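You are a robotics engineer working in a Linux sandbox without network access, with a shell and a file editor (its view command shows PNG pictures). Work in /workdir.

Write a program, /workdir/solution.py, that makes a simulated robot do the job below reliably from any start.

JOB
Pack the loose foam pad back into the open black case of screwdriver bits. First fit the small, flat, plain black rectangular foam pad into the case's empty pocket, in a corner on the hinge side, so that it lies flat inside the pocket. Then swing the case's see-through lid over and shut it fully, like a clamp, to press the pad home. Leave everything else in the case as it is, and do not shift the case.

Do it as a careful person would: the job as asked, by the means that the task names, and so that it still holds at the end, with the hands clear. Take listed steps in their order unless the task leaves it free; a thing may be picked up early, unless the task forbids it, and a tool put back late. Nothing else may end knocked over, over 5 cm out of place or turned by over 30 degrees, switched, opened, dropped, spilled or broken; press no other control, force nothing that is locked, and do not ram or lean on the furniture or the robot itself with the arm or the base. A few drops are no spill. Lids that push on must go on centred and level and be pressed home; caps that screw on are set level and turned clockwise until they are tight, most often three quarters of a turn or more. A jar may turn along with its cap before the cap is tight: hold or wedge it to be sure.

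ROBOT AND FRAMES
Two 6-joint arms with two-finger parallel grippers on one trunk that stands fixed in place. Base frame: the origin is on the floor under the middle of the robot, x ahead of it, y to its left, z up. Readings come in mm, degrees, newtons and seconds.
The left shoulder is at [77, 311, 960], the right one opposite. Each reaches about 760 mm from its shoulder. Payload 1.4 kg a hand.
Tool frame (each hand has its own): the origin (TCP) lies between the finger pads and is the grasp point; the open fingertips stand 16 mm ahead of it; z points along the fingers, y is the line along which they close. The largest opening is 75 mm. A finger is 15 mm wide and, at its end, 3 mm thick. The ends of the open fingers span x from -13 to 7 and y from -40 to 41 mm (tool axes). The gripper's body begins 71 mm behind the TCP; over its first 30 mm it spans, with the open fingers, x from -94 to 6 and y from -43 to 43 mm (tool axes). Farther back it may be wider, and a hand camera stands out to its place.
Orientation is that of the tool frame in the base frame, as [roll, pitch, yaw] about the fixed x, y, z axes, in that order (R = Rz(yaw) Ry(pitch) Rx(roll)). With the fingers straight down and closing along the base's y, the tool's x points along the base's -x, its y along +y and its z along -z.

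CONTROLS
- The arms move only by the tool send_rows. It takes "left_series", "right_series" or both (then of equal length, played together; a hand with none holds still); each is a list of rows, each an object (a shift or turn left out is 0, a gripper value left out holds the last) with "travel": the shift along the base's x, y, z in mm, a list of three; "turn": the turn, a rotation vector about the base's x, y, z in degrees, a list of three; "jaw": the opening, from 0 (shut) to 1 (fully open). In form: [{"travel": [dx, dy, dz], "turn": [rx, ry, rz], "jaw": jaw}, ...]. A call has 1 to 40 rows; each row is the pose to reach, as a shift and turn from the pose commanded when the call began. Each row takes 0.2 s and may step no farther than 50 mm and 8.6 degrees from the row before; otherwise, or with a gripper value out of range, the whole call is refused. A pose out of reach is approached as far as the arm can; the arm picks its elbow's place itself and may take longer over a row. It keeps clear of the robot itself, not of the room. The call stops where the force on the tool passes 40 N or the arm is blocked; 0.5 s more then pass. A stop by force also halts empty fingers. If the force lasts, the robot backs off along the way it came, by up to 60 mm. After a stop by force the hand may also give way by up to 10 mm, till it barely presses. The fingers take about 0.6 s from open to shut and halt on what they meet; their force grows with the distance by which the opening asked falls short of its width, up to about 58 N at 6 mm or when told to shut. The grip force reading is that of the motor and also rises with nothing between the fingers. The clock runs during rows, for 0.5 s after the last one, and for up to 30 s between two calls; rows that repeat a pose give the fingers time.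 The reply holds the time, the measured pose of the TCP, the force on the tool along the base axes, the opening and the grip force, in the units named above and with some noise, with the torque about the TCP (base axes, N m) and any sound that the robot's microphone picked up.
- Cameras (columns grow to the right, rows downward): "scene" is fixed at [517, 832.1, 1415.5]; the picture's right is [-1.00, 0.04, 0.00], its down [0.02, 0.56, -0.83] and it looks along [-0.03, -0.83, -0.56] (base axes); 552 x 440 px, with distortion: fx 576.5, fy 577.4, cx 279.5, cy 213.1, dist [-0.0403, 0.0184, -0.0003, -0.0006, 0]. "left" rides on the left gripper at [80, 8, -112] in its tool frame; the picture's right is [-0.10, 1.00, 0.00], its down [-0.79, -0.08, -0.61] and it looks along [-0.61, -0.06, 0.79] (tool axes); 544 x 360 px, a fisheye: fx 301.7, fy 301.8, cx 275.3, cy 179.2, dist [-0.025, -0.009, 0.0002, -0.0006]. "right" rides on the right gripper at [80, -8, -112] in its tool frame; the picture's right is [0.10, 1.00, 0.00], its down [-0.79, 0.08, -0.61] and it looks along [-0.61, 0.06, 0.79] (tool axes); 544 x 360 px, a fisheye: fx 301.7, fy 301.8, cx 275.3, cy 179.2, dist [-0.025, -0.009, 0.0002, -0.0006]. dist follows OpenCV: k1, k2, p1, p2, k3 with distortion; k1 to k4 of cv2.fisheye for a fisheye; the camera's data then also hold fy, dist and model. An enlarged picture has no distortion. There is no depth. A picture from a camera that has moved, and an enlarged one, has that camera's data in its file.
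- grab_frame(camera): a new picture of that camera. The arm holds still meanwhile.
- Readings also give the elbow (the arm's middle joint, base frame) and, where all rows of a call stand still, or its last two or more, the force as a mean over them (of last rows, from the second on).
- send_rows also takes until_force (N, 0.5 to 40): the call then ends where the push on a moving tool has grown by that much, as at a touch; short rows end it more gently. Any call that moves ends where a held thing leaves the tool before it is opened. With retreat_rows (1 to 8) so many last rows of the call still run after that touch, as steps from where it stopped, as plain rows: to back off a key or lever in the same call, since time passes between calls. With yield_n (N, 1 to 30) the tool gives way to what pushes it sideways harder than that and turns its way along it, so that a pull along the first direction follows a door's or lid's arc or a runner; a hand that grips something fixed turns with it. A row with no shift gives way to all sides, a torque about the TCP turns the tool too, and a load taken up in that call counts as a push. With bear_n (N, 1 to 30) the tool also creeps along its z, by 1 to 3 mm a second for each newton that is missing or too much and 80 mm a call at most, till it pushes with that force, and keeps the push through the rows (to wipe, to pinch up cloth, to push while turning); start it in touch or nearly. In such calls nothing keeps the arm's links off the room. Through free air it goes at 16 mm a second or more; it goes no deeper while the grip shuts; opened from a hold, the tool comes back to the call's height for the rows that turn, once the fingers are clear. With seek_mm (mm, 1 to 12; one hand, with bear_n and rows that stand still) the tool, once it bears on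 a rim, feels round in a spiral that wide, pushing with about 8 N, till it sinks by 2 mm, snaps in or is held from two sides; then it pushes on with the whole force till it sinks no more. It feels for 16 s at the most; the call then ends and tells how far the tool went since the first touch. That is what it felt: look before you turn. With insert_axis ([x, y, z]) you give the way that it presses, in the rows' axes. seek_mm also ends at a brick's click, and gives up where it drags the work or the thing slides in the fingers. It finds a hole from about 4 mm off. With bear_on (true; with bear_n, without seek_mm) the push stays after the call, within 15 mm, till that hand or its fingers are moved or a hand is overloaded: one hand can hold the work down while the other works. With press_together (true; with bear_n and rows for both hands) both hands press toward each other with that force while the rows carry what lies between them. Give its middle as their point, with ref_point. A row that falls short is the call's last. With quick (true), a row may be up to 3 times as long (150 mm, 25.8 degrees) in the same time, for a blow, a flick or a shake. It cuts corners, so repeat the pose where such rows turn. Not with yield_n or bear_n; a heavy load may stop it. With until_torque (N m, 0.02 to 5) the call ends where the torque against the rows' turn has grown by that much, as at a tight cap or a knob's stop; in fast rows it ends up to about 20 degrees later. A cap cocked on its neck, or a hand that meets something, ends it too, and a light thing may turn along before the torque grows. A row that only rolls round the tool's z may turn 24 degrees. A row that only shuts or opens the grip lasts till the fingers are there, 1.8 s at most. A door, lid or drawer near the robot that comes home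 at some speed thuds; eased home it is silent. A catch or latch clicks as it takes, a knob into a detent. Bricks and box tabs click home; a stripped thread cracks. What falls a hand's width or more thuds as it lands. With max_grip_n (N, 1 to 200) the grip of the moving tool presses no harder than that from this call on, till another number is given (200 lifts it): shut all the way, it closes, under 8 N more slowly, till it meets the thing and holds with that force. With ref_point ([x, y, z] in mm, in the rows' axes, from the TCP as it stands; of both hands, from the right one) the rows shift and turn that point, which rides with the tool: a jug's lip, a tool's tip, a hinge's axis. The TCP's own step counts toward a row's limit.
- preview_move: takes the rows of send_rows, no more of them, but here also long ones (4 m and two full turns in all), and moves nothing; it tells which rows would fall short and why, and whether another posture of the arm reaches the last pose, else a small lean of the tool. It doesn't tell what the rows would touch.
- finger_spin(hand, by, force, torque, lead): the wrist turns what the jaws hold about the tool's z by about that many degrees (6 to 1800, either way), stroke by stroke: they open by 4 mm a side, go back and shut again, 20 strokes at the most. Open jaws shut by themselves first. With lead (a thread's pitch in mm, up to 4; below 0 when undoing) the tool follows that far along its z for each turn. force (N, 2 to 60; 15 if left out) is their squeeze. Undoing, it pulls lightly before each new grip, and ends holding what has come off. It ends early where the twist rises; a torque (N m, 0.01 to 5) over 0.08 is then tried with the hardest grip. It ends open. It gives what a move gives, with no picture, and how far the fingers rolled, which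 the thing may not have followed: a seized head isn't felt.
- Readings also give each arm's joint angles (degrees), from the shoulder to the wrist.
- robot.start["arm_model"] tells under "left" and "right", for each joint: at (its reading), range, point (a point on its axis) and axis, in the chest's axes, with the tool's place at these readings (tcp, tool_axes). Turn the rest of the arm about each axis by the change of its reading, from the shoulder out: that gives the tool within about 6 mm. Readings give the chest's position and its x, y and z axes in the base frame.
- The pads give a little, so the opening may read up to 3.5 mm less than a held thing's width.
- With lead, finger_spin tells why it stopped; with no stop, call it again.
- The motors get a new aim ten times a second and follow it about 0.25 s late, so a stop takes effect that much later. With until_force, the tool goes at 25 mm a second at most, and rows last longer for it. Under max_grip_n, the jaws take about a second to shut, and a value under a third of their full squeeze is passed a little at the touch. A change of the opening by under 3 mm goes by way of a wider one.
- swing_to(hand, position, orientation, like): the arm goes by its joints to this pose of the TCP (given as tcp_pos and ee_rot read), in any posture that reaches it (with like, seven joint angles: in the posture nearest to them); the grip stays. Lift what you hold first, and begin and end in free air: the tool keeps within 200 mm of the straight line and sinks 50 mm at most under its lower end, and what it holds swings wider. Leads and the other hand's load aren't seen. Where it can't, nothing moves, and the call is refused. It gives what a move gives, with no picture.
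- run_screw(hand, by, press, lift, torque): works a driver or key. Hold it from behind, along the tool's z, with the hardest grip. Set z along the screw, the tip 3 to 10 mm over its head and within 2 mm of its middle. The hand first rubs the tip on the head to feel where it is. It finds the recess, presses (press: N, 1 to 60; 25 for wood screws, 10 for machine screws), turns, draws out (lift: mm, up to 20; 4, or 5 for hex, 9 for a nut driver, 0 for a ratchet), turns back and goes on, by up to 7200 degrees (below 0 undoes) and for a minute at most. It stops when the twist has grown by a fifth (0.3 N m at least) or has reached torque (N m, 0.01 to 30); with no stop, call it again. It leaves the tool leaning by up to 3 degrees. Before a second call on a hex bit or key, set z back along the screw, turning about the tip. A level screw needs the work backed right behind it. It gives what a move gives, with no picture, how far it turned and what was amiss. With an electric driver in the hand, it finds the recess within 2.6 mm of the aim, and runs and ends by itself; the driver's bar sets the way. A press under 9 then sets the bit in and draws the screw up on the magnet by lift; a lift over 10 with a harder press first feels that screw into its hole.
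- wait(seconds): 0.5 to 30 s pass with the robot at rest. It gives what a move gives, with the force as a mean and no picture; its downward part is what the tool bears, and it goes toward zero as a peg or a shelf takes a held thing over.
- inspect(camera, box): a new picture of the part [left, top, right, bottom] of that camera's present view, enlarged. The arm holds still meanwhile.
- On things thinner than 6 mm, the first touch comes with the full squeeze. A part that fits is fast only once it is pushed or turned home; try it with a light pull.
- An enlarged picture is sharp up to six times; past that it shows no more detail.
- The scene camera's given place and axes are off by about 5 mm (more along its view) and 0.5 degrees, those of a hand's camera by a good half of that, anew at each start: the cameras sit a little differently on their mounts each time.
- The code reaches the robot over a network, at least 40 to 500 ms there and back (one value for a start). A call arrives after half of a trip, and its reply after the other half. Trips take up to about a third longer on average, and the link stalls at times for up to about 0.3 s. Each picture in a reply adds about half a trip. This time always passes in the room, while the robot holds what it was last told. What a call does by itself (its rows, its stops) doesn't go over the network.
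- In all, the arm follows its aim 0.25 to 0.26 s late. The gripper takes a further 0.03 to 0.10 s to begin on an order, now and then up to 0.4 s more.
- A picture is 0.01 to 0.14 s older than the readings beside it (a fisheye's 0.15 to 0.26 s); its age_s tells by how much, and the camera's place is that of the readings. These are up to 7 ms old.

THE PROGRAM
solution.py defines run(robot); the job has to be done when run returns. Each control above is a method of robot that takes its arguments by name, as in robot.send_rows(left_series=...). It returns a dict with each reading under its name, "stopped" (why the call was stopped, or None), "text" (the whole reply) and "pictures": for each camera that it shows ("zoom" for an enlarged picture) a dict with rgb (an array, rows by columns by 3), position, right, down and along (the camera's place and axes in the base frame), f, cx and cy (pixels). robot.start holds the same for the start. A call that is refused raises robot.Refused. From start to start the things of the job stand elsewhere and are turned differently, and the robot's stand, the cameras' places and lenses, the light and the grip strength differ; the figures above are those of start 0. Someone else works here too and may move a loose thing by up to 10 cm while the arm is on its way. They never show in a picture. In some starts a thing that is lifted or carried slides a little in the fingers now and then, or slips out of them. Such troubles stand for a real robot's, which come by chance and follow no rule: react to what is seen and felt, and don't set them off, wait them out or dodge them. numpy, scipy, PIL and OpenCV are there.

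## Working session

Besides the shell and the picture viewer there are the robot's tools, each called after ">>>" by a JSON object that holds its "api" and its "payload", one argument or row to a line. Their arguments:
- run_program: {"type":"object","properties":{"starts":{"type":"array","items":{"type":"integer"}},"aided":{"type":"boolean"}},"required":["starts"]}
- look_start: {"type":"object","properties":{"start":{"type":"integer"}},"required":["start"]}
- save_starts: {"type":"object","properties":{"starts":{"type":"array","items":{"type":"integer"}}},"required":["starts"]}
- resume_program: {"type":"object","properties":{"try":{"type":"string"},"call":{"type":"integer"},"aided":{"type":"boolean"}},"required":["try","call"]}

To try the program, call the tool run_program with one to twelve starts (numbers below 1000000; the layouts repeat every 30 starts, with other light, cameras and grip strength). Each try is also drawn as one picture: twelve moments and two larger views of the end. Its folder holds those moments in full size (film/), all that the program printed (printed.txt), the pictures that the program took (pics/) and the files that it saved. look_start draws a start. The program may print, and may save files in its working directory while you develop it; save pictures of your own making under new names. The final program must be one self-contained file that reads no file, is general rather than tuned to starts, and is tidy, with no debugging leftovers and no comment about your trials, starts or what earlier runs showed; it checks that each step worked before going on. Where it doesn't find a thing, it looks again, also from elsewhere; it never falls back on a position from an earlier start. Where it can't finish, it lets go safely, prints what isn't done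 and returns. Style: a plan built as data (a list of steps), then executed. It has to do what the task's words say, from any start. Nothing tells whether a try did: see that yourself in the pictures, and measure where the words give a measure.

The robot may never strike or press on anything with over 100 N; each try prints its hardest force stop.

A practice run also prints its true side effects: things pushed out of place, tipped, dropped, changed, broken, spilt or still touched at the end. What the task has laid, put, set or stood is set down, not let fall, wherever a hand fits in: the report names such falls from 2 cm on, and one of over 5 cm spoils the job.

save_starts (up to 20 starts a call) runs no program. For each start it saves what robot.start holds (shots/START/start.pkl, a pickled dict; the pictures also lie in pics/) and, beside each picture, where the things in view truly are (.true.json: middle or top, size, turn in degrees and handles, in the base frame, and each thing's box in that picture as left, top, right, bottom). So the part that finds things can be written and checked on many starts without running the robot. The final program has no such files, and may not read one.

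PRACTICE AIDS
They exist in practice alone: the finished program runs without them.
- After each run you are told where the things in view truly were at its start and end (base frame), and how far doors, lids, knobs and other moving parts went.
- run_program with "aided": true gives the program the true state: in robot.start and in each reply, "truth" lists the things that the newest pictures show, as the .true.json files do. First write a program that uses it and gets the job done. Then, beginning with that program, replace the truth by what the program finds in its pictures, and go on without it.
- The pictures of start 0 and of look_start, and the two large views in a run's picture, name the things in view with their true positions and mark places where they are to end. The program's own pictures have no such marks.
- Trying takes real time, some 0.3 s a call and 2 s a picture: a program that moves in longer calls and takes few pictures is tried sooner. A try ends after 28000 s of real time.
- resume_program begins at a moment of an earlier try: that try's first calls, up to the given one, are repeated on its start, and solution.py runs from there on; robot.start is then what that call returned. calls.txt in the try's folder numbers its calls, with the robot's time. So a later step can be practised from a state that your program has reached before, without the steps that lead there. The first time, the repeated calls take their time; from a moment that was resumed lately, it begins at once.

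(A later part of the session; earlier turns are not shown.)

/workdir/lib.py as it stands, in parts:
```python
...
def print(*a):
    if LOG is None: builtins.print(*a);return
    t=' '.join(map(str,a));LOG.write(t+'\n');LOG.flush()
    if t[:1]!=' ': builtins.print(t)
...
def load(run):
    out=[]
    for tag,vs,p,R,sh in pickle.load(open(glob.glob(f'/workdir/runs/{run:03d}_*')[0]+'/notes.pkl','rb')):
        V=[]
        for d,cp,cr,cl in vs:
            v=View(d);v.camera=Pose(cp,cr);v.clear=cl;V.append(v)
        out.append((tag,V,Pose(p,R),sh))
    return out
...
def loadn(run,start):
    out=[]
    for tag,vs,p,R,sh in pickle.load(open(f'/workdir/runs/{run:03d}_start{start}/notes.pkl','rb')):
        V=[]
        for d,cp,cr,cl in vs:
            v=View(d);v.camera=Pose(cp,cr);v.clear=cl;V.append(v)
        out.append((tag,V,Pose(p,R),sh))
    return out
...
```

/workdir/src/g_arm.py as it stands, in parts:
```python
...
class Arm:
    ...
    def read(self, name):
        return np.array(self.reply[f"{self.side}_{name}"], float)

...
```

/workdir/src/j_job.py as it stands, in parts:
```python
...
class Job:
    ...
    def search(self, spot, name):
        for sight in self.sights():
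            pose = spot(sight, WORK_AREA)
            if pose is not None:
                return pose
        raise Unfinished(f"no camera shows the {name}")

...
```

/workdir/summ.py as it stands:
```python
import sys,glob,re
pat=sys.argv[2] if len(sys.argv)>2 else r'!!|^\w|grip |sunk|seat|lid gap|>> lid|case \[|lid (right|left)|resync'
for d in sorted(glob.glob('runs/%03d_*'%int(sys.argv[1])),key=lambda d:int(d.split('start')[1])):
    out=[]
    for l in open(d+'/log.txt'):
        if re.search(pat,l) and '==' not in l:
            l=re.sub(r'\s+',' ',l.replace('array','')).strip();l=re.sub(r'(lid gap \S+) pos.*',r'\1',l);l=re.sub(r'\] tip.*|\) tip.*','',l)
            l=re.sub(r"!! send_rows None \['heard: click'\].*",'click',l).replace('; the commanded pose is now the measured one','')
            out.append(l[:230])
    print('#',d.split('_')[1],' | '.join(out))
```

View /workdir/start0/pics/000_scene.png

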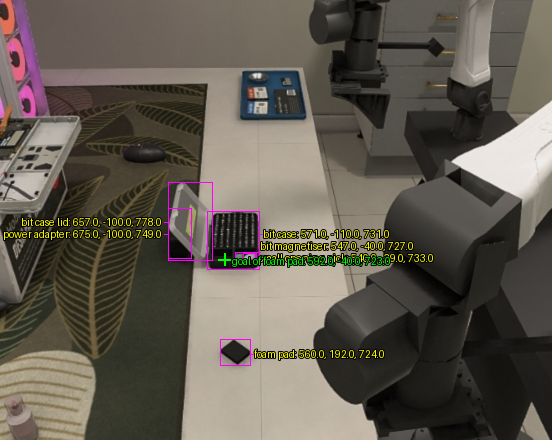

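```bash
cd /workdir; ls runs | tail -30; python summ.py 23; python summ.py 22; cat mont.py
```

```text
020_start2
020_start3
021_start1
021_start2
021_start3
021_start4
021_start5
021_start6
022_start10
022_start12
022_start13
022_start14
022_start15
022_start3
022_start7
022_start9
023_start15
023_start16
023_start17
023_start18
023_start20
023_start21
023_start22
023_start7
024_start22
024_start23
024_start24
024_start25
024_start27
024_start28
# start7 grip left 23 True | grip along 0.2 height 5.3 cant 1.0 gap 30.2 force 13.3 | grip along 0.9 height 5.2 cant 1.6 gap 30.2 force 13.7 | case [492.33 -51.64 725.35] skew [1.8 1.5 3.23] | overhang 5.2 sunk 0.9 | overhang 5.2 sunk 0.9 | overhang 5.2 sunk 3.6 | seat tips at [-2.44 0.08 14.73] | lid right 8 | case [490.15 -39.23 717.89] skew [0.33 0.67 1.82] | >> lid behind (124.0, [519.0, -100.0, 742.0] | >> lid swept (14.9, [519.0, -100.0, 742.0] | click | lid gap 0.6 | left_tcp_pos: [301.0, 400.8, 981.8] | left_ee_rot: [-177.5, 1.8, 178.5] | left_contact_force: [-1.1, -1.1, -0.1] | left_mean force: [-1.59, -0.74, -0.56] | left_moment: [0.02, -0.06, 0.03] | left_finger_gap: 0.4 | left_finger_force: 0.1 | left_joint angles: [-20.9, 5.8, 0.0, 97.8, 75.7, 87.0, -22.5] | left_elbow: [101.2, 319.2, 1221.7] | right_tcp_pos: [437.1, -92.0, 774.8] | right_ee_rot: [-179.6, 25.4, 177.2] | right_contact_force: [-3.8, -2.8, 8.7] | right_mean force: [-3.75, -2.9, 7.04] | right_moment: [0.01, 0.18, 0.01] | right_finger_gap: 0.0 | right_finger_force: 43.7 | right_joint angles: [31.4, 37.4, 0.0, 104.8, 16.6, 104.3, 31.6] | right_elbow: [211.3, -205.8, 1169.5] | right joints allow a turn about the to | >> lid pressed (-0.0, [519.0, -100.0, 742.0] | resync [ 3.69 2.14 8.06 0.6 -0.72 0.04] | lid gap 0.3
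# start15 grip left 26 True | grip along 0.2 height 4.7 cant 0.8 gap 30.2 force 7.6 | grip along 0.5 height 4.7 cant 0.8 gap 30.2 force 7.8 | case [546.43 16.91 714.4 ] skew [-1.42 -3.39 2.22] | overhang 4.7 sunk 4.2 | seat tips at [-0.82 -0.55 13.47] | lid right 24 | case [540.8 9.68 716.41] skew [-0.29 -0.43 2.15] | >> lid behind (123.9, [569.0, -50.0, 742.0] | >> lid swept (17.5, [569.0, -50.0, 742.0] | click | lid gap 1.1 | left_tcp_pos: [300.5, 400.8, 990.1] | left_ee_rot: [178.1, -3.1, 178.4] | left_contact_force: [0.6, -0.3, -0.2] | left_mean force: [0.56, -0.04, -0.26] | left_moment: [-0.04, -0.01, 0.01] | left_finger_gap: 0.0 | left_finger_force: 45.7 | left_joint angles: [-17.8, 8.4, 0.0, 93.8, 80.0, 92.8, -19.3] | left_elbow: [119.0, 319.7, 1220.6] | right_tcp_pos: [489.1, -45.2, 772.8] | right_ee_rot: [-180.0, 24.7, 178.4] | right_contact_force: [-5.7, -3.6, 7.4] | right_mean force: [-3.87, -2.65, 5.68] | right_moment: [-0.01, 0.14, -0.01] | right_finger_gap: 1.2 | right_finger_force: 0.0 | right_joint angles: [32.5, 50.6, 0.0, 80.5, 28.0, 103.5, 31.6] | right_elbow: [247.5, -179.1, 1126.1] | right joints allow a turn about the t | >> lid pressed (-0.0, [569.0, -50.0, 742.0] | resync [ 1.87 3. 8.45 0.51 -0.87 0.1 ] | lid gap 0.7
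# start16 grip left 26 False | grip right 35 True | grip along 1.1 height 4.3 cant 0.9 gap 30.0 force 12.9 | grip along 1.2 height 6.8 cant 3.3 gap 30.3 force 9.1 | case [593.05 -94.99 712.88] skew [-0.99 -2.05 2.26] | overhang 6.8 sunk 3.6 | seat tips at [-0.38 -0.96 14.11] | lid right 30 | case [603.8 -71.62 729.09] skew [ 5.23 -5.88 0.67] | >> lid behind (123.8, [619.0, -151.0, 742.0] | >> lid swept (124.2, [619.0, -150.0, 742.0] | shut the lid fully: the hand camera does not show the case's front | swing the lid over: neither hand can reach the lid | swing the lid over: neither hand can reach the lid | swing the lid over: neither hand can reach the lid | swing the lid over: neither hand can reach the lid | swing the lid over: neither hand can reach the lid | swing the lid over: neither hand can reach the lid | swing the lid over: neither hand can reach the lid | swing the lid over: neither hand can reach the lid | swing the lid over: neither hand can reach the lid | swing the lid over: neither hand can reach the lid | Not done: swing the lid over; shut the lid fully
# start17 grip left 29 True | grip along 0.0 height 5.1 cant 0.8 gap 30.2 force 14.2 | grip along 1.0 height 5.2 cant 1.1 gap 30.2 force 14.5 | case [487.91 -51.84 723.51] skew [1.79 1.22 5.25] | overhang 5.2 sunk 1.7 | overhang 5.2 sunk 2.8 | seat tips at [-2.39 1.66 13.71] | lid right 8 | case [490.6 -41.14 713.31] skew [ 2.21 -1.11 0.83] | >> lid behind (123.7, [520.0, -100.0, 742.0] | >> lid swept (15.8, [520.0, -100.0, 742.0] | click | lid gap 0.7 | left_tcp_pos: [298.9, 400.7, 983.4] | left_ee_rot: [-177.9, 0.4, 175.5] | left_contact_force: [-1.9, -0.2, -0.8] | left_mean force: [-1.81, -0.78, -0.75] | left_moment: [0.0, -0.01, -0.01] | left_finger_gap: 0.1 | left_finger_force: 31.6 | left_joint angles: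 [-20.1, 6.2, 0.0, 97.2, 77.0, 87.9, -24.7] | left_elbow: [105.9, 317.9, 1221.8] | right_tcp_pos: [441.2, -97.9, 771.5] | right_ee_rot: [-177.5, 24.1, -179.7] | right_contact_force: [-3.8, -1.3, 8.5] | right_mean force: [-3.6, -1.72, 6.81] | right_moment: [0.06, 0.15, 0.0] | right_finger_gap: 0.0 | right_finger_force: 10.6 | right_joint angles: [30.6, 39.0, 0.0, 102.5, 18.6, 104.2, 28.4] | right_elbow: [217.5, -206.4, 1165.4] | right joints allow a turn about the t | >> lid pressed (-0.0, [520.0, -100.0, 742.0] | resync [ 4.04 1.13 8.71 0.37 -1.12 -0.35] | lid gap 0.4
# start18 grip left 32 True | grip along -1.2 height 6.1 cant 0.3 gap 30.2 force 12.5 | grip along -0.3 height 6.3 cant 0.7 gap 30.2 force 12.8 | case [543.9 4.45 721.05] skew [0.83 1.42 1.27] | overhang 6.3 sunk 2.3 | seat tips at [-1.16 -1.71 13.37] | lid right 24 | case [538.47 13.72 726.05] skew [-2.62 3.17 1.86] | >> lid behind (123.8, [570.0, -50.0, 742.0] | >> lid swept (17.4, [569.0, -50.0, 742.0] | click | lid gap 1.2 | left_tcp_pos: [299.5, 401.9, 985.6] | left_ee_rot: [-179.2, 0.9, 179.3] | left_contact_force: [-1.7, -1.1, 0.1] | left_mean force: [-1.46, -0.88, -0.74] | left_moment: [-0.01, -0.06, 0.04] | left_finger_gap: 0.5 | left_finger_force: 0.0 | left_joint angles: [-20.2, 5.8, 0.0, 97.1, 76.6, 89.0, -21.0] | left_elbow: [101.7, 317.1, 1224.4] | right_tcp_pos: [483.8, -40.5, 778.0] | right_ee_rot: [177.5, 27.5, 177.4] | right_contact_force: [-4.9, -3.2, 8.4] | right_mean force: [-4.91, -3.66, 6.18] | right_moment: [-0.09, 0.22, 0.01] | right_finger_gap: 0.0 | right_finger_force: 5.7 | right_joint angles: [33.4, 47.1, 0.0, 86.9, 21.8, 103.7, 32.4] | right_elbow: [238.7, -181.7, 1140.2] | right joints allow a turn about the too | >> lid pressed (-0.0, [569.0, -50.0, 742.0] | resync [ 2.58 4.45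 9.06 1.01 -1. -0.33] | lid gap 0.8
# start20 grip left 20 False | grip along -1.3 height 5.1 cant 0.8 gap 30.3 force 12.8 | bring the pad to the case: the pad needs another grip to reach the pocket | grip right 20 True | grip along 0.6 height 5.0 cant 1.1 gap 30.6 force 7.0 | grip along 0.6 height 4.9 cant 0.7 gap 30.6 force 6.9 | case [542.49 -88.37 721.48] skew [-0.09 0.68 -0.87] | overhang 6.4 sunk 2.3 | seat tips at [-0.66 -0.44 13.48] | lid right 16 | case [542.39 -91.15 719.31] skew [-0.69 1.4 -1.05] | >> lid behind (123.8, [569.0, -150.0, 742.0] | >> lid swept (15.3, [570.0, -150.0, 742.0] | click | lid gap 1.9 | left_tcp_pos: [299.6, 403.2, 980.4] | left_ee_rot: [179.8, 0.4, 180.0] | left_contact_force: [-1.1, 0.2, -0.2] | left_mean force: [-0.67, -0.52, -0.26] | left_moment: [0.04, -0.01, 0.03] | left_finger_gap: 48.2 | left_finger_force: 0.0 | left_joint angles: [-20.0, 6.0, 0.0, 98.1, 75.4, 90.0, -20.0] | left_elbow: [105.8, 315.3, 1221.7] | right_tcp_pos: [485.1, -149.0, 773.3] | right_ee_rot: [179.3, 26.3, -179.0] | right_contact_force: [-3.3, -1.1, 9.4] | right_mean force: [-1.95, -0.99, 7.51] | right_moment: [0.01, 0.19, 0.07] | right_finger_gap: 0.0 | right_finger_force: 15.0 | right_joint angles: [20.8, 39.4, 0.0, 102.3, 13.2, 98.0, 17.8] | right_elbow: [234.7, -233.1, 1162.3] | right joints allow a turn about the to | >> lid pressed (-0.0, [571.0, -150.0, 742.0] | resync [ 4.67 0.5 8.24 0.15 -0.83 -0.39] | lid gap 1.8
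# start21 grip right 29 True | grip along 0.8 height 4.0 cant 0.0 gap 30.7 force 7.2 | grip along 2.1 height 4.1 cant 0.0 gap 30.7 force 6.4 | case [589.96 -79.88 723.75] skew [ 1.75 2.03 -1.7 ] | overhang 4.1 sunk 1.7 | overhang 4.1 sunk 1.9 | seat tips at [-2.87 -1.41 13.86] | lid right 27 | case [595.34 -86.99 721.43] skew [ 2. 2.56 -1.82] | >> lid behind (123.7, [620.0, -150.0, 742.0] | >> lid swept (16.2, [619.0, -150.0, 742.0] | click | lid gap 1.9 | left_tcp_pos: [298.8, 402.5, 983.5] | left_ee_rot: [179.8, -0.6, -179.7] | left_contact_force: [-1.9, -0.6, -0.6] | left_mean force: [-1.48, -0.66, -0.68] | left_moment: [0.02, -0.01, 0.0] | left_finger_gap: 74.9 | left_finger_force: 0.2 | left_joint angles: [-19.8, 6.7, 0.0, 96.8, 77.0, 90.3, -19.4] | left_elbow: [107.1, 319.0, 1222.7] | right_tcp_pos: [534.2, -143.5, 774.8] | right_ee_rot: [-178.0, 26.9, -177.1] | right_contact_force: [-2.9, -1.5, 7.5] | right_mean force: [-2.44, -0.97, 6.68] | right_moment: [0.03, 0.19, -0.01] | right_finger_gap: 0.0 | right_finger_force: 41.0 | right_joint angles: [20.1, 48.1, 0.0, 85.7, 20.9, 99.6, 15.6] | right_elbow: [262.9, -223.7, 1138.3] | right joints allow a turn about the | >> lid pressed (-0.0, [620.0, -150.0, 742.0] | resync [ 2.17 2.06 8.49 0.52 -0.72 -0.41] | lid gap 1.5
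# start22 grip left 26 False | grip along -0.6 height 4.2 cant 0.8 gap 30.0 force 14.0 | bring the pad to the case: the pad needs another grip to reach the pocket | find the pad: no camera shows the pad | find the pad: no camera shows the pad | find the pad: no camera shows the pad | find the pad: no camera shows the pad | find the pad: no camera shows the pad | find the pad: no camera shows the pad | find the pad: no camera shows the pad | find the pad: no camera shows the pad | find the pad: no camera shows the pad | find the pad: no camera shows the pad | Not done: find the pad; reach for the pad; grip the pad; bring the pad to the case; lower the pad into the pocket; let go of the pad; see that the pad lies flat; swing the lid over; shut the lid fully
# start3 grip left 32 True | grip along -0.0 height 2.4 cant 0.0 gap 30.3 force 11.1 | grip the pad: the pad sits badly in the fingers | grip left 32 True | grip along -1.0 height 3.1 cant 0.2 gap 30.1 force 12.0 | grip along -0.9 height 3.2 cant 0.5 gap 30.1 force 11.7 | case [491.04 -97.54 722.49] skew [0.41 1.18 0.83] | overhang 3.2 sunk 2.5 | seat tips at [-4.22 -0.94 14.23] | lid right 8 | case [491.27 -92.14 715.37] skew [-1.35 -1.93 1.48] | >> lid behind (123.7, [520.0, -150.0, 742.0] | >> lid swept (18.4, [520.0, -150.0, 742.0] | click | lid gap 1.3
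# start7 grip left 20 True | grip left 20 True | grip along -2.1 height 2.5 cant 1.3 gap 30.7 force 8.1 | grip along -0.7 height 2.7 cant 1.6 gap 30.7 force 8.2 | bring the pad to the case: the hand camera does not show the case | grip left 20 True | grip along -1.4 height 4.1 cant 0.9 gap 29.8 force 13.9 | grip along -0.5 height 4.1 cant 1.5 gap 29.8 force 14.1 | bring the pad to the case: the hand camera does not show the case | grip left 20 True | grip along -1.6 height 2.9 cant 1.0 gap 30.8 force 7.2 | grip along -1.5 height 2.9 cant 1.5 gap 30.8 force 7.3 | bring the pad to the case: the hand camera does not show the case | grip left 20 True | grip along -1.3 height 3.5 cant 1.0 gap 30.3 force 12.1 | grip along -0.3 height 3.7 cant 1.7 gap 30.3 force 11.4 | bring the pad to the case: the hand camera does not show the case | grip left 20 True | grip along 0.4 height 3.4 cant 1.2 gap 30.1 force 14.0 | grip along 0.4 height 3.4 cant 1.0 gap 30.1 force 14.1 | bring the pad to the case: the hand camera does not show the case | grip left 20 True | grip along -1.7 height 3.5 cant 2.1 gap 30.6 force 13.2 | grip along -0.7 height 3.7 cant 2.5 gap 30.6 force 13.2 | bring the pad to the case: the hand camera does not show the case | grip left 20 True | grip along 0.5 height 4.0 cant 1.7 gap 30.4 force 14.2 | grip along 0.5 height 4.0 cant 1.9 gap 30.4 force 13.9 | bring the pad to the case: the hand camera does not show the case | grip left 20 True | grip along -1.1 height 3.5 cant 1.5 gap 30.3 force 6.6 | grip along -0.2 height 3.7 cant 1.9 gap 30.3 force 6.6 | bring the pad to the case: the hand camera does not show the case | grip left 20 True | grip along -0.8 height 5.0 cant 0.0 gap 30.2 force 13.6 | grip along -0.3 height 5.1 cant 0.7 gap 30.2 force 13.7 | bring the pad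 to the case: the hand camera does not show the case | Not done: find the case; find the pad; reach for the pad; grip the pad; bring the pad to the case; lower the pad into the pocket; let go of the pad; see that the pad lies flat; swing the lid over; shut the lid fully
# start9 grip right 32 True | grip along 1.6 height 2.9 cant 1.1 gap 30.1 force 14.2 | grip along 1.7 height 2.0 cant 0.0 gap 30.1 force 14.1 | bring the pad to the case: the pad sits badly in the fingers | grip right 29 True | grip along -0.0 height 1.0 cant 3.4 gap 30.4 force 12.5 | grip the pad: the pad sits badly in the fingers | grip right 29 True | grip along -1.5 height 5.9 cant 0.0 gap 29.9 force 12.6 | grip along -1.3 height 5.9 cant 0.0 gap 29.9 force 12.6 | case [545.28 -89.53 718.45] skew [ 0.3 -0.35 0.08] | overhang 5.9 sunk 3.2 | seat tips at [-1.28 -1.16 13.76] | lid right 12 | case [541.61 -91.93 716.64] skew [-1.55 0.33 -0.4 ] | >> lid behind (123.8, [570.0, -150.0, 742.0] | >> lid swept (16.8, [570.0, -150.0, 742.0] | click | lid gap 1.8
# start10 grip left 23 True | grip along -2.4 height 4.3 cant 1.2 gap 30.1 force 13.4 | grip along -1.5 height 4.5 cant 1.9 gap 30.3 force 9.0 | case [543.62 12.52 715.83] skew [ 0.38 -2.65 -1.88] | overhang 4.5 sunk 4.4 | seat tips at [-0.2 -1.08 13.19] | lid right 20 | case [545.78 14.7 723.99] skew [-1.4 2.79 -2.64] | >> lid behind (123.8, [570.0, -50.0, 742.0] | >> lid swept (17.9, [570.0, -50.0, 742.0] | click | lid gap 1.5
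# start12 grip left 20 False | grip along 1.4 height 2.4 cant 0.0 gap 30.2 force 12.5 | grip the pad: the pad sits badly in the fingers | grip left 20 False | grip along -0.8 height 3.8 cant 0.0 gap 30.0 force 14.4 | bring the pad to the case: the pad needs another grip to reach the pocket | grip right 20 True | grip along 1.4 height 1.1 cant 1.3 gap 30.4 force 11.4 | grip the pad: the pad sits badly in the fingers | grip right 20 True | grip along 2.0 height 2.7 cant 1.1 gap 30.5 force 7.2 | grip along 1.8 height 2.6 cant 1.5 gap 30.5 force 7.2 | case [544.07 -87.48 722.16] skew [ 0.14 -0.33 3.15] | overhang 2.6 sunk -0.5 | overhang 2.6 sunk 1.2 | overhang 2.6 sunk 1.7 | overhang 2.6 sunk 0.7 | overhang 2.6 sunk 2.0 | seat tips at [-3.7 -1.39 13.84] | lid right 12 | case [539.94 -92.78 715.29] skew [ 0.13 -1.03 1.74] | >> lid behind (123.9, [569.0, -150.0, 742.0] | >> lid swept (13.9, [569.0, -150.0, 742.0] | click | lid gap 0.9
# start13 grip left 35 True | grip along 0.6 height 3.1 cant 0.9 gap 30.3 force 14.2 | grip along 0.7 height 2.6 cant 0.0 gap 30.1 force 13.7 | case [593.53 5.8 719.45] skew [ 1.82 0.02 -3.15] | lower the pad into the pocket: the hand camera has lost the case | grip along 0.7 height 2.7 cant 0.0 gap 30.1 force 13.9 | case [594.21 8.93 720.65] skew [ 1.53 -0.08 -2.89] | overhang 2.7 sunk 0.2 | overhang 2.7 sunk 2.6 | seat tips at [-2.08 0.69 14.39] | lid right 27 | case [588.27 5.99 715.47] skew [-3.74 5.97 -2.34] | >> lid behind (124.5, [619.0, -50.0, 742.0] | >> lid swept (20.2, [617.0, -50.0, 742.0] | click | lid gap 4.3 | >> lid pressed (-0.0, [616.0, -50.0, 742.0] | lid gap 4.2 | >> lid pressed (-0.0, [624.0, -47.0, 742.0] | lid gap 3.1
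# start14 grip left 20 True | grip along -0.2 height 4.3 cant 1.4 gap 30.1 force 13.0 | grip along 0.2 height 4.2 cant 1.1 gap 30.1 force 13.1 | case [491.19 -49.5 721.4 ] skew [3.28 1.74 0.95] | overhang 4.2 sunk 1.6 | overhang 4.2 sunk 1.7 | overhang 4.2 sunk 4.2 | seat tips at [-1.28 -0.91 13.37] | lid right 8 | case [491.42 -37.41 720.09] skew [-1.7 3.47 -1.17] | >> lid behind (123.9, [519.0, -100.0, 742.0] | >> lid swept (16.6, [520.0, -100.0, 742.0] | click | lid gap 1.6
# start15 grip left 23 True | grip along -0.5 height 3.9 cant 0.0 gap 30.7 force 8.8 | grip along -0.2 height 4.1 cant 0.0 gap 30.7 force 8.9 | case [546.22 16.33 715.67] skew [-1.35 -3.59 2.19] | lower the pad into the pocket: the hand camera has lost the case | grip along -0.4 height 3.6 cant 1.0 gap 30.7 force 8.6 | case [552.38 17.78 720.8 ] skew [-1.09 -4.36 3.01] | lower the pad into the pocket: the hand camera has lost the case | grip along 0.0 height 4.0 cant 1.3 gap 30.7 force 8.4 | case [546.61 17.78 714.94] skew [-1.04 -3.57 1.74] | lower the pad into the pocket: the left arm cannot reach [543. 16. 771.] | grip along -0.0 height 4.1 cant 1.4 gap 30.7 force 8.5 | case [546.21 18.54 715.9 ] skew [-1.24 -3.64 1.65] | lower the pad into the pocket: the left arm cannot reach [543. 16. 772.] | grip along -0.0 height 3.9 cant 1.6 gap 30.7 force 8.1 | case [546.16 18.59 715.79] skew [-1.24 -3.71 1.66] | lower the pad into the pocket: the left arm cannot reach [543. 16. 771.] | grip along -0.0 height 4.0 cant 1.5 gap 30.7 force 9.0 | case [546.25 18.56 715.6 ] skew [-1.18 -3.65 1.68] | lower the pad into the pocket: the left arm cannot reach [543. 15. 771.] | grip along -0.4 height 4.3 cant 1.6 gap 30.7 force 8.3 | case [546.16 18.54 715.53] skew [-1.16 -3.7 1.68] | lower the pad into the pocket: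 the left arm cannot reach [543. 15. 772.] | grip along 0.0 height 4.0 cant 1.8 gap 30.7 force 8.1 | case [546.41 18.51 716.05] skew [-1.23 -3.65 1.63] | lower the pad into the pocket: the left arm cannot reach [543. 15. 771.] | grip along -0.1 height 4.0 cant 1.6 gap 30.7 force 8.7 | case [546.07 18.64 715.84] skew [-1.23 -3.65 1.66] | lower the pad into the pocket: the left arm cannot reach [543. 15. 771.] | Not done: bring the pad to the case; lower the pad into the pocket; let go of the pad; see that the pad lies flat; swing the lid over; shut the lid fully
import cv2,numpy as np
def br(a,g=.55): return np.ascontiguousarray((255*(a/255.)**g).astype(np.uint8)[...,::-1])
def mont(ims,cols,out,size=544):
    T=[]
    for a in ims:
        s=size/max(a.shape[:2]);a=cv2.resize(a,None,fx=s,fy=s,interpolation=cv2.INTER_AREA if s<1 else cv2.INTER_CUBIC)
        t=np.zeros((size,size,3),np.uint8);t[:a.shape[0],:a.shape[1]]=a[:size,:size];T.append(t)
    while len(T)%cols:T.append(np.zeros_like(T[0]))
    cv2.imwrite(out,np.vstack([np.hstack(T[i:i+cols]) for i in range(0,len(T),cols)]))
def plot(series,w=800,h=210,title='',step=None):
    a=np.full((h,w,3),255,np.uint8);lo=min(np.nanmin(s) for s in series);hi=max(np.nanmax(s) for s in series);pad=(hi-lo)*.05+1e-9;lo-=pad;hi+=pad
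    step=step or 10**np.floor(np.log10((hi-lo)/2))
    for y in np.arange(np.ceil(lo/step),hi/step)*step:
        v=int((hi-y)/(hi-lo)*h);cv2.line(a,(0,v),(w,v),(220,220,220));cv2.putText(a,'%g'%round(y,3),(0,v),0,.35,(0,0,0))
    for s,c in zip(series,[(200,80,0),(0,0,230),(0,150,0),(150,0,150)]):
        P=np.c_[np.linspace(25,w-5,len(s)),(hi-np.array(s))/(hi-lo)*h].astype(np.int32);cv2.polylines(a,[P],False,c,1,cv2.LINE_AA)
        for p in P: cv2.circle(a,tuple(map(int,p)),2,c,-1)
    cv2.putText(a,title,(30,12),0,.45,(0,0,0));cv2.rectangle(a,(0,0),(w-1,h-1),(0,0,0));return a
```

```bash
cd /workdir; grep -n -B12 -A1 "grip along" runs/024_start22/log.txt | cut -c1-190 | head -110
```

```text
21-  spot pad pos [409.17  -7.32 726.09] rot [-0.69 -1.44] hd 138.7 share 0.96
22-    == reach for the pad
23-    grip right 20 True
24-    travel right 0.0 0.0 25
25-  fingers pos [437.23 -31.24 796.59] rot [-176.88    0.13] hd -41.4 share 1.00
26-  spot pad pos [415.21  -9.72 721.99] rot [0.46 0.68] hd 138.3 share 0.92
27-    == grip the pad
28-  fingers pos [416.06  -9.67 757.66] rot [-177.08    0.07] hd -41.7 share 1.00
29-  track pad pos [409.55  -4.01 724.83] rot [0.19 4.26] hd 138.6 share 1.00
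30-    settle [-0.01  0.15 -0.62 -0.26  0.11 -0.08]
31-  track pad pos [407.26  -0.98 726.61] rot [-0.15  1.64] hd 138.6 share 1.00
32-  track pad pos [406.05  -1.44 727.56] rot [-0.31  0.01] hd 138.7 share 1.00
33:    grip along 0.6 height 2.9 cant 1.9 gap 30.3 force 10.8
34-    == bring the pad to the case
--
46-    grip right 20 True
47-    travel right 0.0 0.0 14
48-  fingers pos [439.31 -25.64 795.49] rot [177.     0.04] hd -178.1 share 0.82
49-  spot pad pos [483.76 -17.8  727.07] rot [-0.13 -1.64] hd 1.6 share 1.00
50-    == grip the pad
51-  fingers pos [481.41 -19.14 763.45] rot [176.97   0.06] hd -178.3 share 0.84
52-  track pad pos [483.35 -18.73 725.69] rot [-0.01 -0.03] hd 1.4 share 1.00
53-    settle [-1.44 -1.17 -3.05 -0.42  0.64 -0.11]
54-    settle [-0.84 -1.07 -2.45 -0.42  0.55  0.1 ]
55-    settle [ 0.86  0.63 -0.15  0.14 -0.07 -0.37]
56-  track pad pos [483.23 -18.34 725.95] rot [ 0.09 -0.04] hd 1.5 share 1.00
57-  track pad pos [483.52 -20.27 726.8 ] rot [-0.37  0.46] hd 1.9 share 1.00
58:    grip along 2.1 height 2.3 cant 0.3 gap 30.2 force 11.2
59-grip the pad: the pad sits badly in the fingers
--
71-  spot pad pos [483.45 -20.57 725.1 ] rot [-0.12  0.07] hd 1.3 share 1.00
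72-    == grip the pad
73-  fingers pos [480.42 -21.11 759.44] rot [-177.06    0.04] hd -178.6 share 0.84
74-  track pad pos [484.07 -20.41 725.7 ] rot [ 0.04 -0.09] hd 1.3 share 1.00
75-    settle [ 1.65  0.52  2.15 -0.03 -0.1   0.19]
76-    settle [ 1.75  0.72  0.65  0.16 -0.3   0.06]
77-  track pad pos [484.27 -20.58 726.23] rot [ 0.04 -0.1 ] hd 1.2 share 1.00
78-    settle [-0.42  0.27 -1.12 -0.09  0.1   0.  ]
79-    settle [-0.32 -1.23 -1.02 -0.18  0.29 -0.14]
80-    settle [ 0.68  1.07  0.68  0.1  -0.1  -0.02]
81-  track pad pos [484.27 -20.69 725.74] rot [-0.02  0.07] hd 1.2 share 1.00
82-  track pad pos [484.44 -22.7  727.24] rot [-0.5   0.56] hd 1.2 share 1.00
83:    grip along 2.9 height 1.2 cant 1.1 gap 30.2 force 12.3
84-grip the pad: the pad sits badly in the fingers
--
98-  fingers pos [478.55 -22.63 756.9 ] rot [-177.12    0.05] hd -178.9 share 0.81
99-  track pad pos [483.68 -24.09 725.79] rot [-0.05 -0.09] hd 0.8 share 1.00
100-    settle [ 2.57 -0.58  3.24  0.09 -0.31 -0.07]
101-    settle [-0.03  0.82  0.94  0.18  0.09 -0.05]
102-    settle [ 0.97  0.02  1.54 -0.   -0.1   0.09]
103-    settle [ 0.27  0.12  0.04 -0.    0.1   0.08]
104-  track pad pos [484.46 -23.7  726.77] rot [ 0.08 -0.17] hd 0.8 share 1.00
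105-    settle [ 2.04  1.15  1.42  0.27 -0.37  0.11]
106-    settle [-1.16 -1.25  1.02 -0.3   0.42 -0.23]
107-    settle [0.44 0.55 0.32 0.18 0.13 0.06]
108-  track pad pos [484.11 -23.42 726.78] rot [0.02 0.03] hd 0.8 share 1.00
109-  track pad pos [484.21 -25.31 726.74] rot [-0.8   0.46] hd 0.9 share 1.00
110:    grip along 1.8 height 2.1 cant 0.6 gap 30.2 force 13.4
111-grip the pad: the pad sits badly in the fingers
--
121-    travel right 0.0 0.0 14
122-  fingers pos [438.4 -31.8 794.6] rot [-177.11    0.08] hd -179.0 share 0.76
123-  spot pad pos [480.56 -24.9  725.32] rot [-0.06  0.21] hd 0.6 share 1.00
124-    == grip the pad
125-  fingers pos [477.06 -26.28 757.47] rot [-177.03    0.08] hd -179.4 share 0.81
126-  track pad pos [482.49 -26.35 725.5 ] rot [-0.04 -0.09] hd 0.4 share 1.00
127-    settle [ 0.18 -0.73  1.25 -0.19  0.18 -0.05]
128-    settle [0.08 0.17 0.55 0.   0.09 0.03]
129-  track pad pos [482.4  -25.93 726.25] rot [ 0.05 -0.09] hd 0.3 share 1.00
130-    settle [ 0.71 -0.36 -0.3  -0.05  0.1  -0.15]
131-  track pad pos [481.84 -24.82 726.63] rot [ 0.02 -0.06] hd 0.5 share 1.00
132-  track pad pos [482.16 -26.84 726.67] rot [0.96 0.83] hd 0.4 share 1.00
133:    grip along 2.4 height 2.5 cant 1.4 gap 30.3 force 11.6
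134-    == bring the pad to the case
135-    travel right 0.0 0.0 2
136-  track pad pos [486.42 -22.45 757.22] rot [-0.07  0.35] hd 0.3 share 1.00
137:    grip along 2.5 height 2.5 cant 1.7 gap 30.3 force 11.1
138-  spot case pos [539.75 -86.8  719.78] rot [-0.53  0.93] hd -0.7 share 0.84
```

```bash
cd /workdir; ls runs/024_start22 | head -20; sed -n 1,12p runs/024_start22/calls.txt | cut -c1-250; wc -l runs/024_start22/calls.txt
```

```text
calls.txt
film
film.png
log.txt
n000_0.jpg
n001_0.jpg
n002_0.jpg
n003_0.jpg
n004_0.jpg
n005_0.jpg
n006_0.jpg
n007_0.jpg
n008_0.jpg
n009_0.jpg
n010_0.jpg
n011_0.jpg
n012_0.jpg
n013_0.jpg
n014_0.jpg
n015_0.jpg
1 0.3 s grab_frame
2 3.9 s inspect
3 5.5 s grab_frame
4 13.3 s inspect
5 17.1 s send_rows
6 22.9 s send_rows
7 24.0 s send_rows
8 26.5 s send_rows
9 26.9 s grab_frame
10 27.5 s inspect
11 28.2 s grab_frame
12 30.7 s inspect
193 runs/024_start22/calls.txt
```

```bash
cd /workdir; cat > t31.py <<'E'
from lib import *
import re
for d in sorted(glob.glob('runs/02[1-4]_start*')):
    run,start=int(d[5:8]),int(d.split('start')[1])
    N=loadn(run,start)
    L=open(d+'/log.txt').read().split('\n')
    k=-1;step='';out=[];arm=''
    for l in L:
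        if '==' in l: step=l
        m=re.match(r'\s+grip (left|right) (\d+)',l)
        if m: arm=m.group(1)[0]+m.group(2)
        if ' pos [' in l and 'share' in l: k+=1
        m=re.search(r'grip along (\S+) height (\S+)',l)
        if m and 'grip the pad' in step:
            a,b=N[k-1],N[k]
            dc=np.array(b[1][0].data['position'])-a[1][0].data['position']
            R=a[2].rot
            rel=(b[2].pos-b[1][0].camera.pos)-(a[2].pos-a[1][0].camera.pos)
            print(run,start,arm,'h',m.group(2),'cam move',dc@R,'pad rel cam',rel@R)
E
OMP_NUM_THREADS=1 python t31.py
```

```text
21 1 r26 h 3.9 cam move [ 0.76 -0.57 -0.1 ] pad rel cam [-1.18 -0.    1.49]
21 2 l32 h 4.4 cam move [0.21 0.06 0.3 ] pad rel cam [0.67 1.01 0.54]
21 3 l32 h 3.3 cam move [ 0.4  -0.99 -0.7 ] pad rel cam [-0.45  1.16  0.94]
21 4 l20 h 5.7 cam move [-0.41  0.1   1.4 ] pad rel cam [ 0.56 -1.81 -0.13]
21 4 r32 h 4.5 cam move [ 0.78 -0.54  0.1 ] pad rel cam [ 0.27 -0.11 -0.35]
21 5 r29 h 4.0 cam move [-0.4  -0.12 -0.4 ] pad rel cam [ 1.7  -1.86  1.18]
21 6 l26 h 4.6 cam move [-0.28  0.1  -0.3 ] pad rel cam [-0.69 -1.44 -0.05]
22 10 l23 h 4.3 cam move [-0.21  0.18  0.  ] pad rel cam [-0.82 -0.36  0.78]
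22 12 l20 h 2.4 cam move [-0.13  0.59 -0.4 ] pad rel cam [0.43 1.65 1.14]
22 12 l20 h 3.8 cam move [ 0.22 -0.39 -0.8 ] pad rel cam [0.28 0.45 1.33]
22 12 r20 h 1.1 cam move [-0.97 -1.5  -1.39] pad rel cam [ 0.13 -0.38  1.82]
22 12 r20 h 2.7 cam move [ 0.27 -0.68  0.4 ] pad rel cam [ 0.46 -1.28  0.38]
22 13 l35 h 3.1 cam move [ 0.2   1.49 -1.1 ] pad rel cam [1.14 3.17 1.39]
22 14 l20 h 4.3 cam move [-0.31  0.18  0.4 ] pad rel cam [-0.8  -0.57  0.02]
22 15 l23 h 3.9 cam move [ 0.64 -0.41 -0.  ] pad rel cam [-0.84 -0.52  0.44]
22 3 l32 h 2.4 cam move [-0.12  0.25 -0.8 ] pad rel cam [0.8  0.79 1.2 ]
22 3 l32 h 3.1 cam move [-0.03 -0.09 -0.2 ] pad rel cam [0.27 0.06 0.66]
22 7 l20 h 2.5 cam move [ 0.71  0.11 -0.5 ] pad rel cam [-1.03  0.42  0.97]
22 7 l20 h 4.1 cam move [-0.01 -0.14 -0.4 ] pad rel cam [-0.76  0.42  0.12]
22 7 l20 h 2.9 cam move [-0.06  0.36  0.3 ] pad rel cam [-0.34  1.26  0.97]
22 7 l20 h 3.5 cam move [-0.27  0.43  0.4 ] pad rel cam [-0.95  1.89  0.8 ]
22 7 l20 h 3.4 cam move [-0.22 -0.21 -0.2 ] pad rel cam [ 0.16  0.27 -0.58]
22 7 l20 h 3.5 cam move [ 0.07 -0.21  0.5 ] pad rel cam [-1.11  1.73  0.33]
22 7 l20 h 4.0 cam move [-0.21  0.07  0.4 ] pad rel cam [0.17 1.15 0.46]
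22 7 l20 h 3.5 cam move [-0.28  0.42  0.3 ] pad rel cam [-1.05 -0.04  0.36]
22 7 l20 h 5.0 cam move [0.35 0.36 0.8 ] pad rel cam [-0.73 -0.22 -0.56]
22 9 r32 h 2.9 cam move [-0.27  0.33  0.9 ] pad rel cam [ 0.7  -0.02  1.07]
22 9 r29 h 1.0 cam move [-1.31 -0.08 -0.1 ] pad rel cam [-0.14 -0.27  2.46]
22 9 r29 h 5.9 cam move [0.98 0.92 0.4 ] pad rel cam [-0.01  0.77 -0.02]
23 15 l26 h 4.7 cam move [-0.74  0.43  0.  ] pad rel cam [-1.26  0.39 -0.04]
23 16 r35 h 4.3 cam move [-0.47  0.6  -0.6 ] pad rel cam [0.68 0.4  1.33]
23 17 l29 h 5.1 cam move [ 0.71 -0.17  0.  ] pad rel cam [-0.66 -0.97  0.87]
23 18 l32 h 6.1 cam move [-0.19  0.12 -0.3 ] pad rel cam [-0.88 -0.11  0.57]
23 20 l20 h 5.1 cam move [-0.21  0.07 -0.1 ] pad rel cam [-0.63 -1.69 -0.64]
23 20 r20 h 5.0 cam move [0.2 0.4 0.2] pad rel cam [-0.38  1.5   0.42]
23 21 r29 h 4.0 cam move [-0.57 -0.45  0.3 ] pad rel cam [-1.3  -0.24  0.56]
23 22 l26 h 4.2 cam move [ 0.42 -0.15  0.5 ] pad rel cam [-1.47  0.79  0.85]
23 7 l23 h 5.3 cam move [-0.2   0.09  0.5 ] pad rel cam [ 0.01  0.9  -0.04]
24 22 r20 h 2.9 cam move [ 0.42  0.61 -0.79] pad rel cam [2.19 0.69 5.12]
24 22 r20 h 2.3 cam move [-1.13 -1.27 -1.7 ] pad rel cam [ 1.31 -0.77  2.45]
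24 22 r20 h 1.2 cam move [-2.02 -1.16 -1.9 ] pad rel cam [ 2.24 -0.84  3.55]
24 22 r20 h 2.1 cam move [-1.31 -1.08 -2.2 ] pad rel cam [ 1.42 -0.84  2.22]
24 22 r20 h 2.5 cam move [-1.41 -1.39 -1.5 ] pad rel cam [ 1.63 -0.69  1.41]
24 23 l32 h 4.1 cam move [ 0.02 -0.1   0.1 ] pad rel cam [0.08 1.45 0.85]
24 24 r20 h 3.8 cam move [-1.36 -0.7  -0.5 ] pad rel cam [ 0.39 -0.64  0.79]
24 25 l26 h 4.5 cam move [ 0.02 -0.6   0.1 ] pad rel cam [-0.06  0.03  0.65]
24 27 l35 h 4.1 cam move [-0.55 -0.44  0.7 ] pad rel cam [ 0.91  0.03 -0.58]
24 28 r20 h 1.5 cam move [-1.31 -0.55 -2.5 ] pad rel cam [2.32 0.02 3.91]
24 28 l20 h 4.1 cam move [-0.29 -0.13  0.1 ] pad rel cam [ 0.69 -0.27  1.28]
```

```bash
cd /workdir; python - <<'E'
import json,glob,collections
c=collections.Counter()
for f in glob.glob('shots/*/pics/*.true.json'):
    d=json.load(open(f))
    for t in (d if isinstance(d,list) else d.get('things',[])): c[t['name']]+=1
print(c)
f=glob.glob('shots/24/pics/*scene*.true.json')[0]
print(open(f).read()[:3000].replace('\n','').replace('  ',''))
E
for s in 22 23 24 25 27 28; do echo $s; grep -h "drop" runs/024_start$s/log.txt | cut -c1-200; done; grep -rl "pressed home" runs --include=*.txt | head
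```

```text
Counter({'foam pad': 90, 'bit case pocket': 90, 'bit case lid': 90, 'small opening pick': 78, 'bit magnetiser': 78, 'square bit': 78, 'bit case': 75, 'flat bit': 75, 'power adapter': 69, 'plastic spudger': 57, 'blue brush': 57, 'alcohol pad': 54, 'microfibre cloth': 48, 'hex bit': 30, 'star bit': 27, 'star pillow': 15, 'dropper cap': 3, 'cross bit': 3})
{"time_s": 0.0, "things": [{"name": "foam pad", "centre": [392.0, 86.0, 724.0], "size": [31.0, 39.0, 9.0], "yaw": -53.0, "tilt": 0, "foot_top_z": [720.0, 729.0], "box": [300, 293, 318, 313]}, {"name": "bit case pocket", "top": [492.0, -90.0, 723.0], "size": [30.0, 38.0], "yaw": -90.0}, {"name": "bit case lid", "centre": [557.0, -150.0, 778.0], "handles": [[578.0, -150.0, 819.0]], "moves": "turns", "axis": [0.0, 1.0, 0.0], "pivot": [519.0, -150.0, 742.0], "now": 123.8, "shut_open": [0.0, 180.0], "box": [135, 229, 208, 288]}, {"name": "bit case", "centre": [471.0, -160.0, 731.0], "size": [179.0, 99.0, 22.0], "yaw": -90.0, "tilt": 0, "foot_top_z": [720.0, 742.0], "box": [168, 218, 245, 288]}, {"name": "small opening pick", "centre": [440.0, -89.0, 733.0], "size": [20.0, 24.0, 2.0], "yaw": -90.0, "tilt": 0, "foot_top_z": [732.0, 734.0], "box": [232, 256, 242, 267]}, {"name": "bit magnetiser", "centre": [447.0, -90.0, 727.0], "size": [31.0, 39.0, 9.0], "yaw": -90.0, "tilt": 0, "foot_top_z": [723.0, 732.0], "box": [222, 254, 243, 270]}, {"name": "power adapter", "centre": [575.0, -150.0, 749.0], "size": [36.0, 110.0, 50.0], "yaw": 0.0, "tilt": 0, "foot_top_z": [724.0, 774.0], "box": [143, 250, 187, 299]}]}
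22
  dropped pos [543.05 -88.88 720.57] rot [0. 0.] hd -0.1 share 0.00
23
  dropped pos [492.24 -96.69 722.13] rot [0. 0.] hd -0.5 share 0.00
24
  dropped pos [494.29 -85.16 722.64] rot [0. 0.] hd 0.4 share 0.00
25
  dropped pos [490.14 -51.2  724.63] rot [0. 0.] hd -0.2 share 0.00
27
  dropped pos [539.3  -49.35 725.67] rot [0. 0.] hd -0.1 share 0.00
28
```

```bash
cd /workdir; for s in 22 23 24 25 27 28; do echo $s; grep -h "drop" runs/024_start$s/printed.txt | cut -c1-200; done; tail -5 runs/024_start24/log.txt | cut -c1-250; ls runs/024_start24/film
```

```text
22
drop at [0, 6, 1]
dropped (array([-4.,  0., 17.]), 94.0, 30)
23
drop at [-1, 17, 1]
dropped (array([-2., 15., 26.]), 90.0, 3)
24
drop at [-2, 27, 1]
dropped (array([-2., 30., 15.]), -90.0, 55)
25
drop at [-1, 12, 1]
dropped (array([ 1., -8., 17.]), -90.0, 132)
27
drop at [-2, 33, 1]
dropped (array([-2., 31., 15.]), -90.0, 51)
28
drop at [-2, 22, 1]
  >> rel [-3.22 40.84 34.39] [ 0.17  0.18 -0.  ] true (array([-3. , 41. , 33.5]), -90.0, 0)
    slide -0.05
  track case pos [494.28 -85.26 722.69] rot [-0.11  0.01] hd 0.4 share 0.90
  >> rel [-2.66 26.92 30.88] [ 0.09  0.28 -0.05] true (array([-2. , 27. , 29.5]), -90.0, 0)
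  dropped pos [494.29 -85.16 722.64] rot [0. 0.] hd 0.4 share 0.00
00_0s.png
01_0s.png
02_14s.png
03_20s.png
04_27s.png
05_34s.png
06_44s.png
07_50s.png
08_56s.png
09_62s.png
10_70s.png
11_70s.png
```

View /workdir/runs/024_start24/film.png

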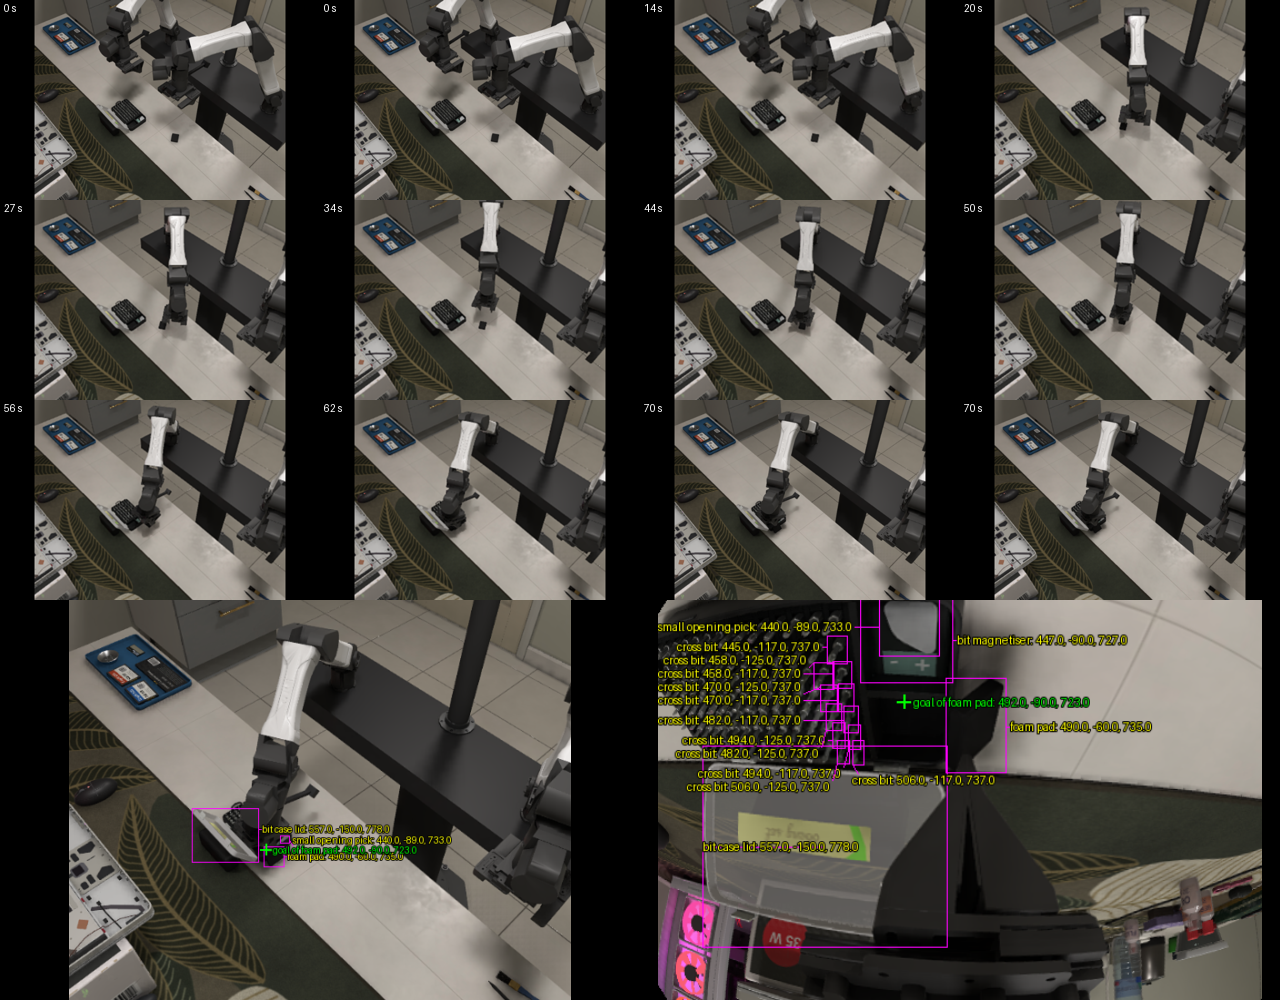

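```bash
cd /workdir; grep -h -A3 "left the tool" runs/0*/log.txt | cut -c1-330 | head -30; cat t13.py
```

```text
  !! send_rows stopped in row 3 (right hand): the held thing left the tool; the commanded pose is now the measured one ['stopped in row 3 (right hand): the held thing left the tool; the commanded pose is now the measured one']
    travel right 0.0 0.0 18
    resync [ 8.33  1.19 15.22 -0.59 -2.51  0.51]
  !! send_rows stopped in row 1 (right hand): the held thing left the tool; the commanded pose is now the measured one ['stopped in row 1 (right hand): the held thing left the tool; the commanded pose is now the measured one']
  front pos [540.02 -40.17 719.31] rot [-0.05  0.02] hd 0.1 share 0.12
press the lid shut: the hand camera does not show the case's front
    == swing the lid over
--
  !! send_rows stopped in row 5 (left hand): the held thing left the tool; the commanded pose is now the measured one ['stopped in row 5 (left hand): the held thing left the tool; the commanded pose is now the measured one']
    travel left 0.0 0.0 12
    resync [-5.43  3.88 -1.76  0.09  0.47  0.01]
  spot pad 0.99 pos [490.63 137.38 724.02] rot [ 0.26 -0.09] hd 19.0 share 0.97
--
  !! send_rows stopped in row 18 (left hand): the held thing left the tool; the commanded pose is now the measured one ['stopped in row 18 (left hand): the held thing left the tool; the commanded pose is now the measured one']
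find the pad: the left arm was stopped (stopped in row 18 (left hand): the held thing left the tool; the commanded pose is now the measured one)
    == find the pad
    travel left 0.0 0.0 3
    resync [-1.18  1.26 -1.31 -0.2   0.3  -0.23]
--
  !! send_rows stopped in row 25 (right hand): the held thing left the tool; the commanded pose is now the measured one [] t 91.7 [([482.9, -20.5, 775.9], 19.2)] {'name': 'foam pad', 'centre': [484.0, -21.0, 724.0], 'size': [31.0, 39.0, 9.0], 'yaw': 92.0, 'tilt': 0, 'foot_top_z': [720.0, 729.0]}
bring the pad to the case: the right arm was stopped (stopped in row 25 (right hand): the held thing left the tool; the commanded pose is now the measured one)
    == find the case
    travel right 0.0 0.0 14
    resync [-0.69  1.9  -2.46 -0.21  0.64  0.33]
--
  !! send_rows stopped in row 9 (left hand): the held thing left the tool; the commanded pose is now the measured one [] t 118.9 [([483.2, 49.4, 776.5], 19.7)] {'name': 'foam pad', 'centre': [483.0, 48.0, 724.0], 'size': [31.0, 39.0, 9.0], 'yaw': 89.0, 'tilt': 0, 'foot_top_z': [720.0, 729.0]}
lower the pad into the pocket: the pad has slipped out
    == bring the pad to the case
bring the pad to the case: the pad has slipped out
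from lib import *
import time
for s in range(30):
    st=pickle.load(open(f'shots/{s}/start.pkl','rb'));T={t['name']:t for t in json.load(open(f'shots/{s}/pics/000_scene.true.json'))['things']}
    class R: start=st
    arms=[Arm(R,'right'),Arm(R,'left')]
    case=Pose(np.array(T['bit case pocket']['top'])-[0,0,3]);pad=Pose(T['foam pad']['centre'],turn(z=T['foam pad']['yaw']+90))
    t=time.time()
    try:
        a,lean,p,d=choose_grip(arms,pad,case);x=''
        if not d:
            b,l2,p2,d2=choose_grip(arms,pad_at(case,*RELAY_PLACE),case);x=(b.side,l2,d2)
        print(s,case.pos[:2],pad.pos[:2],a.side,lean,round(p.heading),d,x,[(a.side,l) for a,l in [choose_lid_hand(arms,case)]])
    except Unfinished as e: print(s,e)
```

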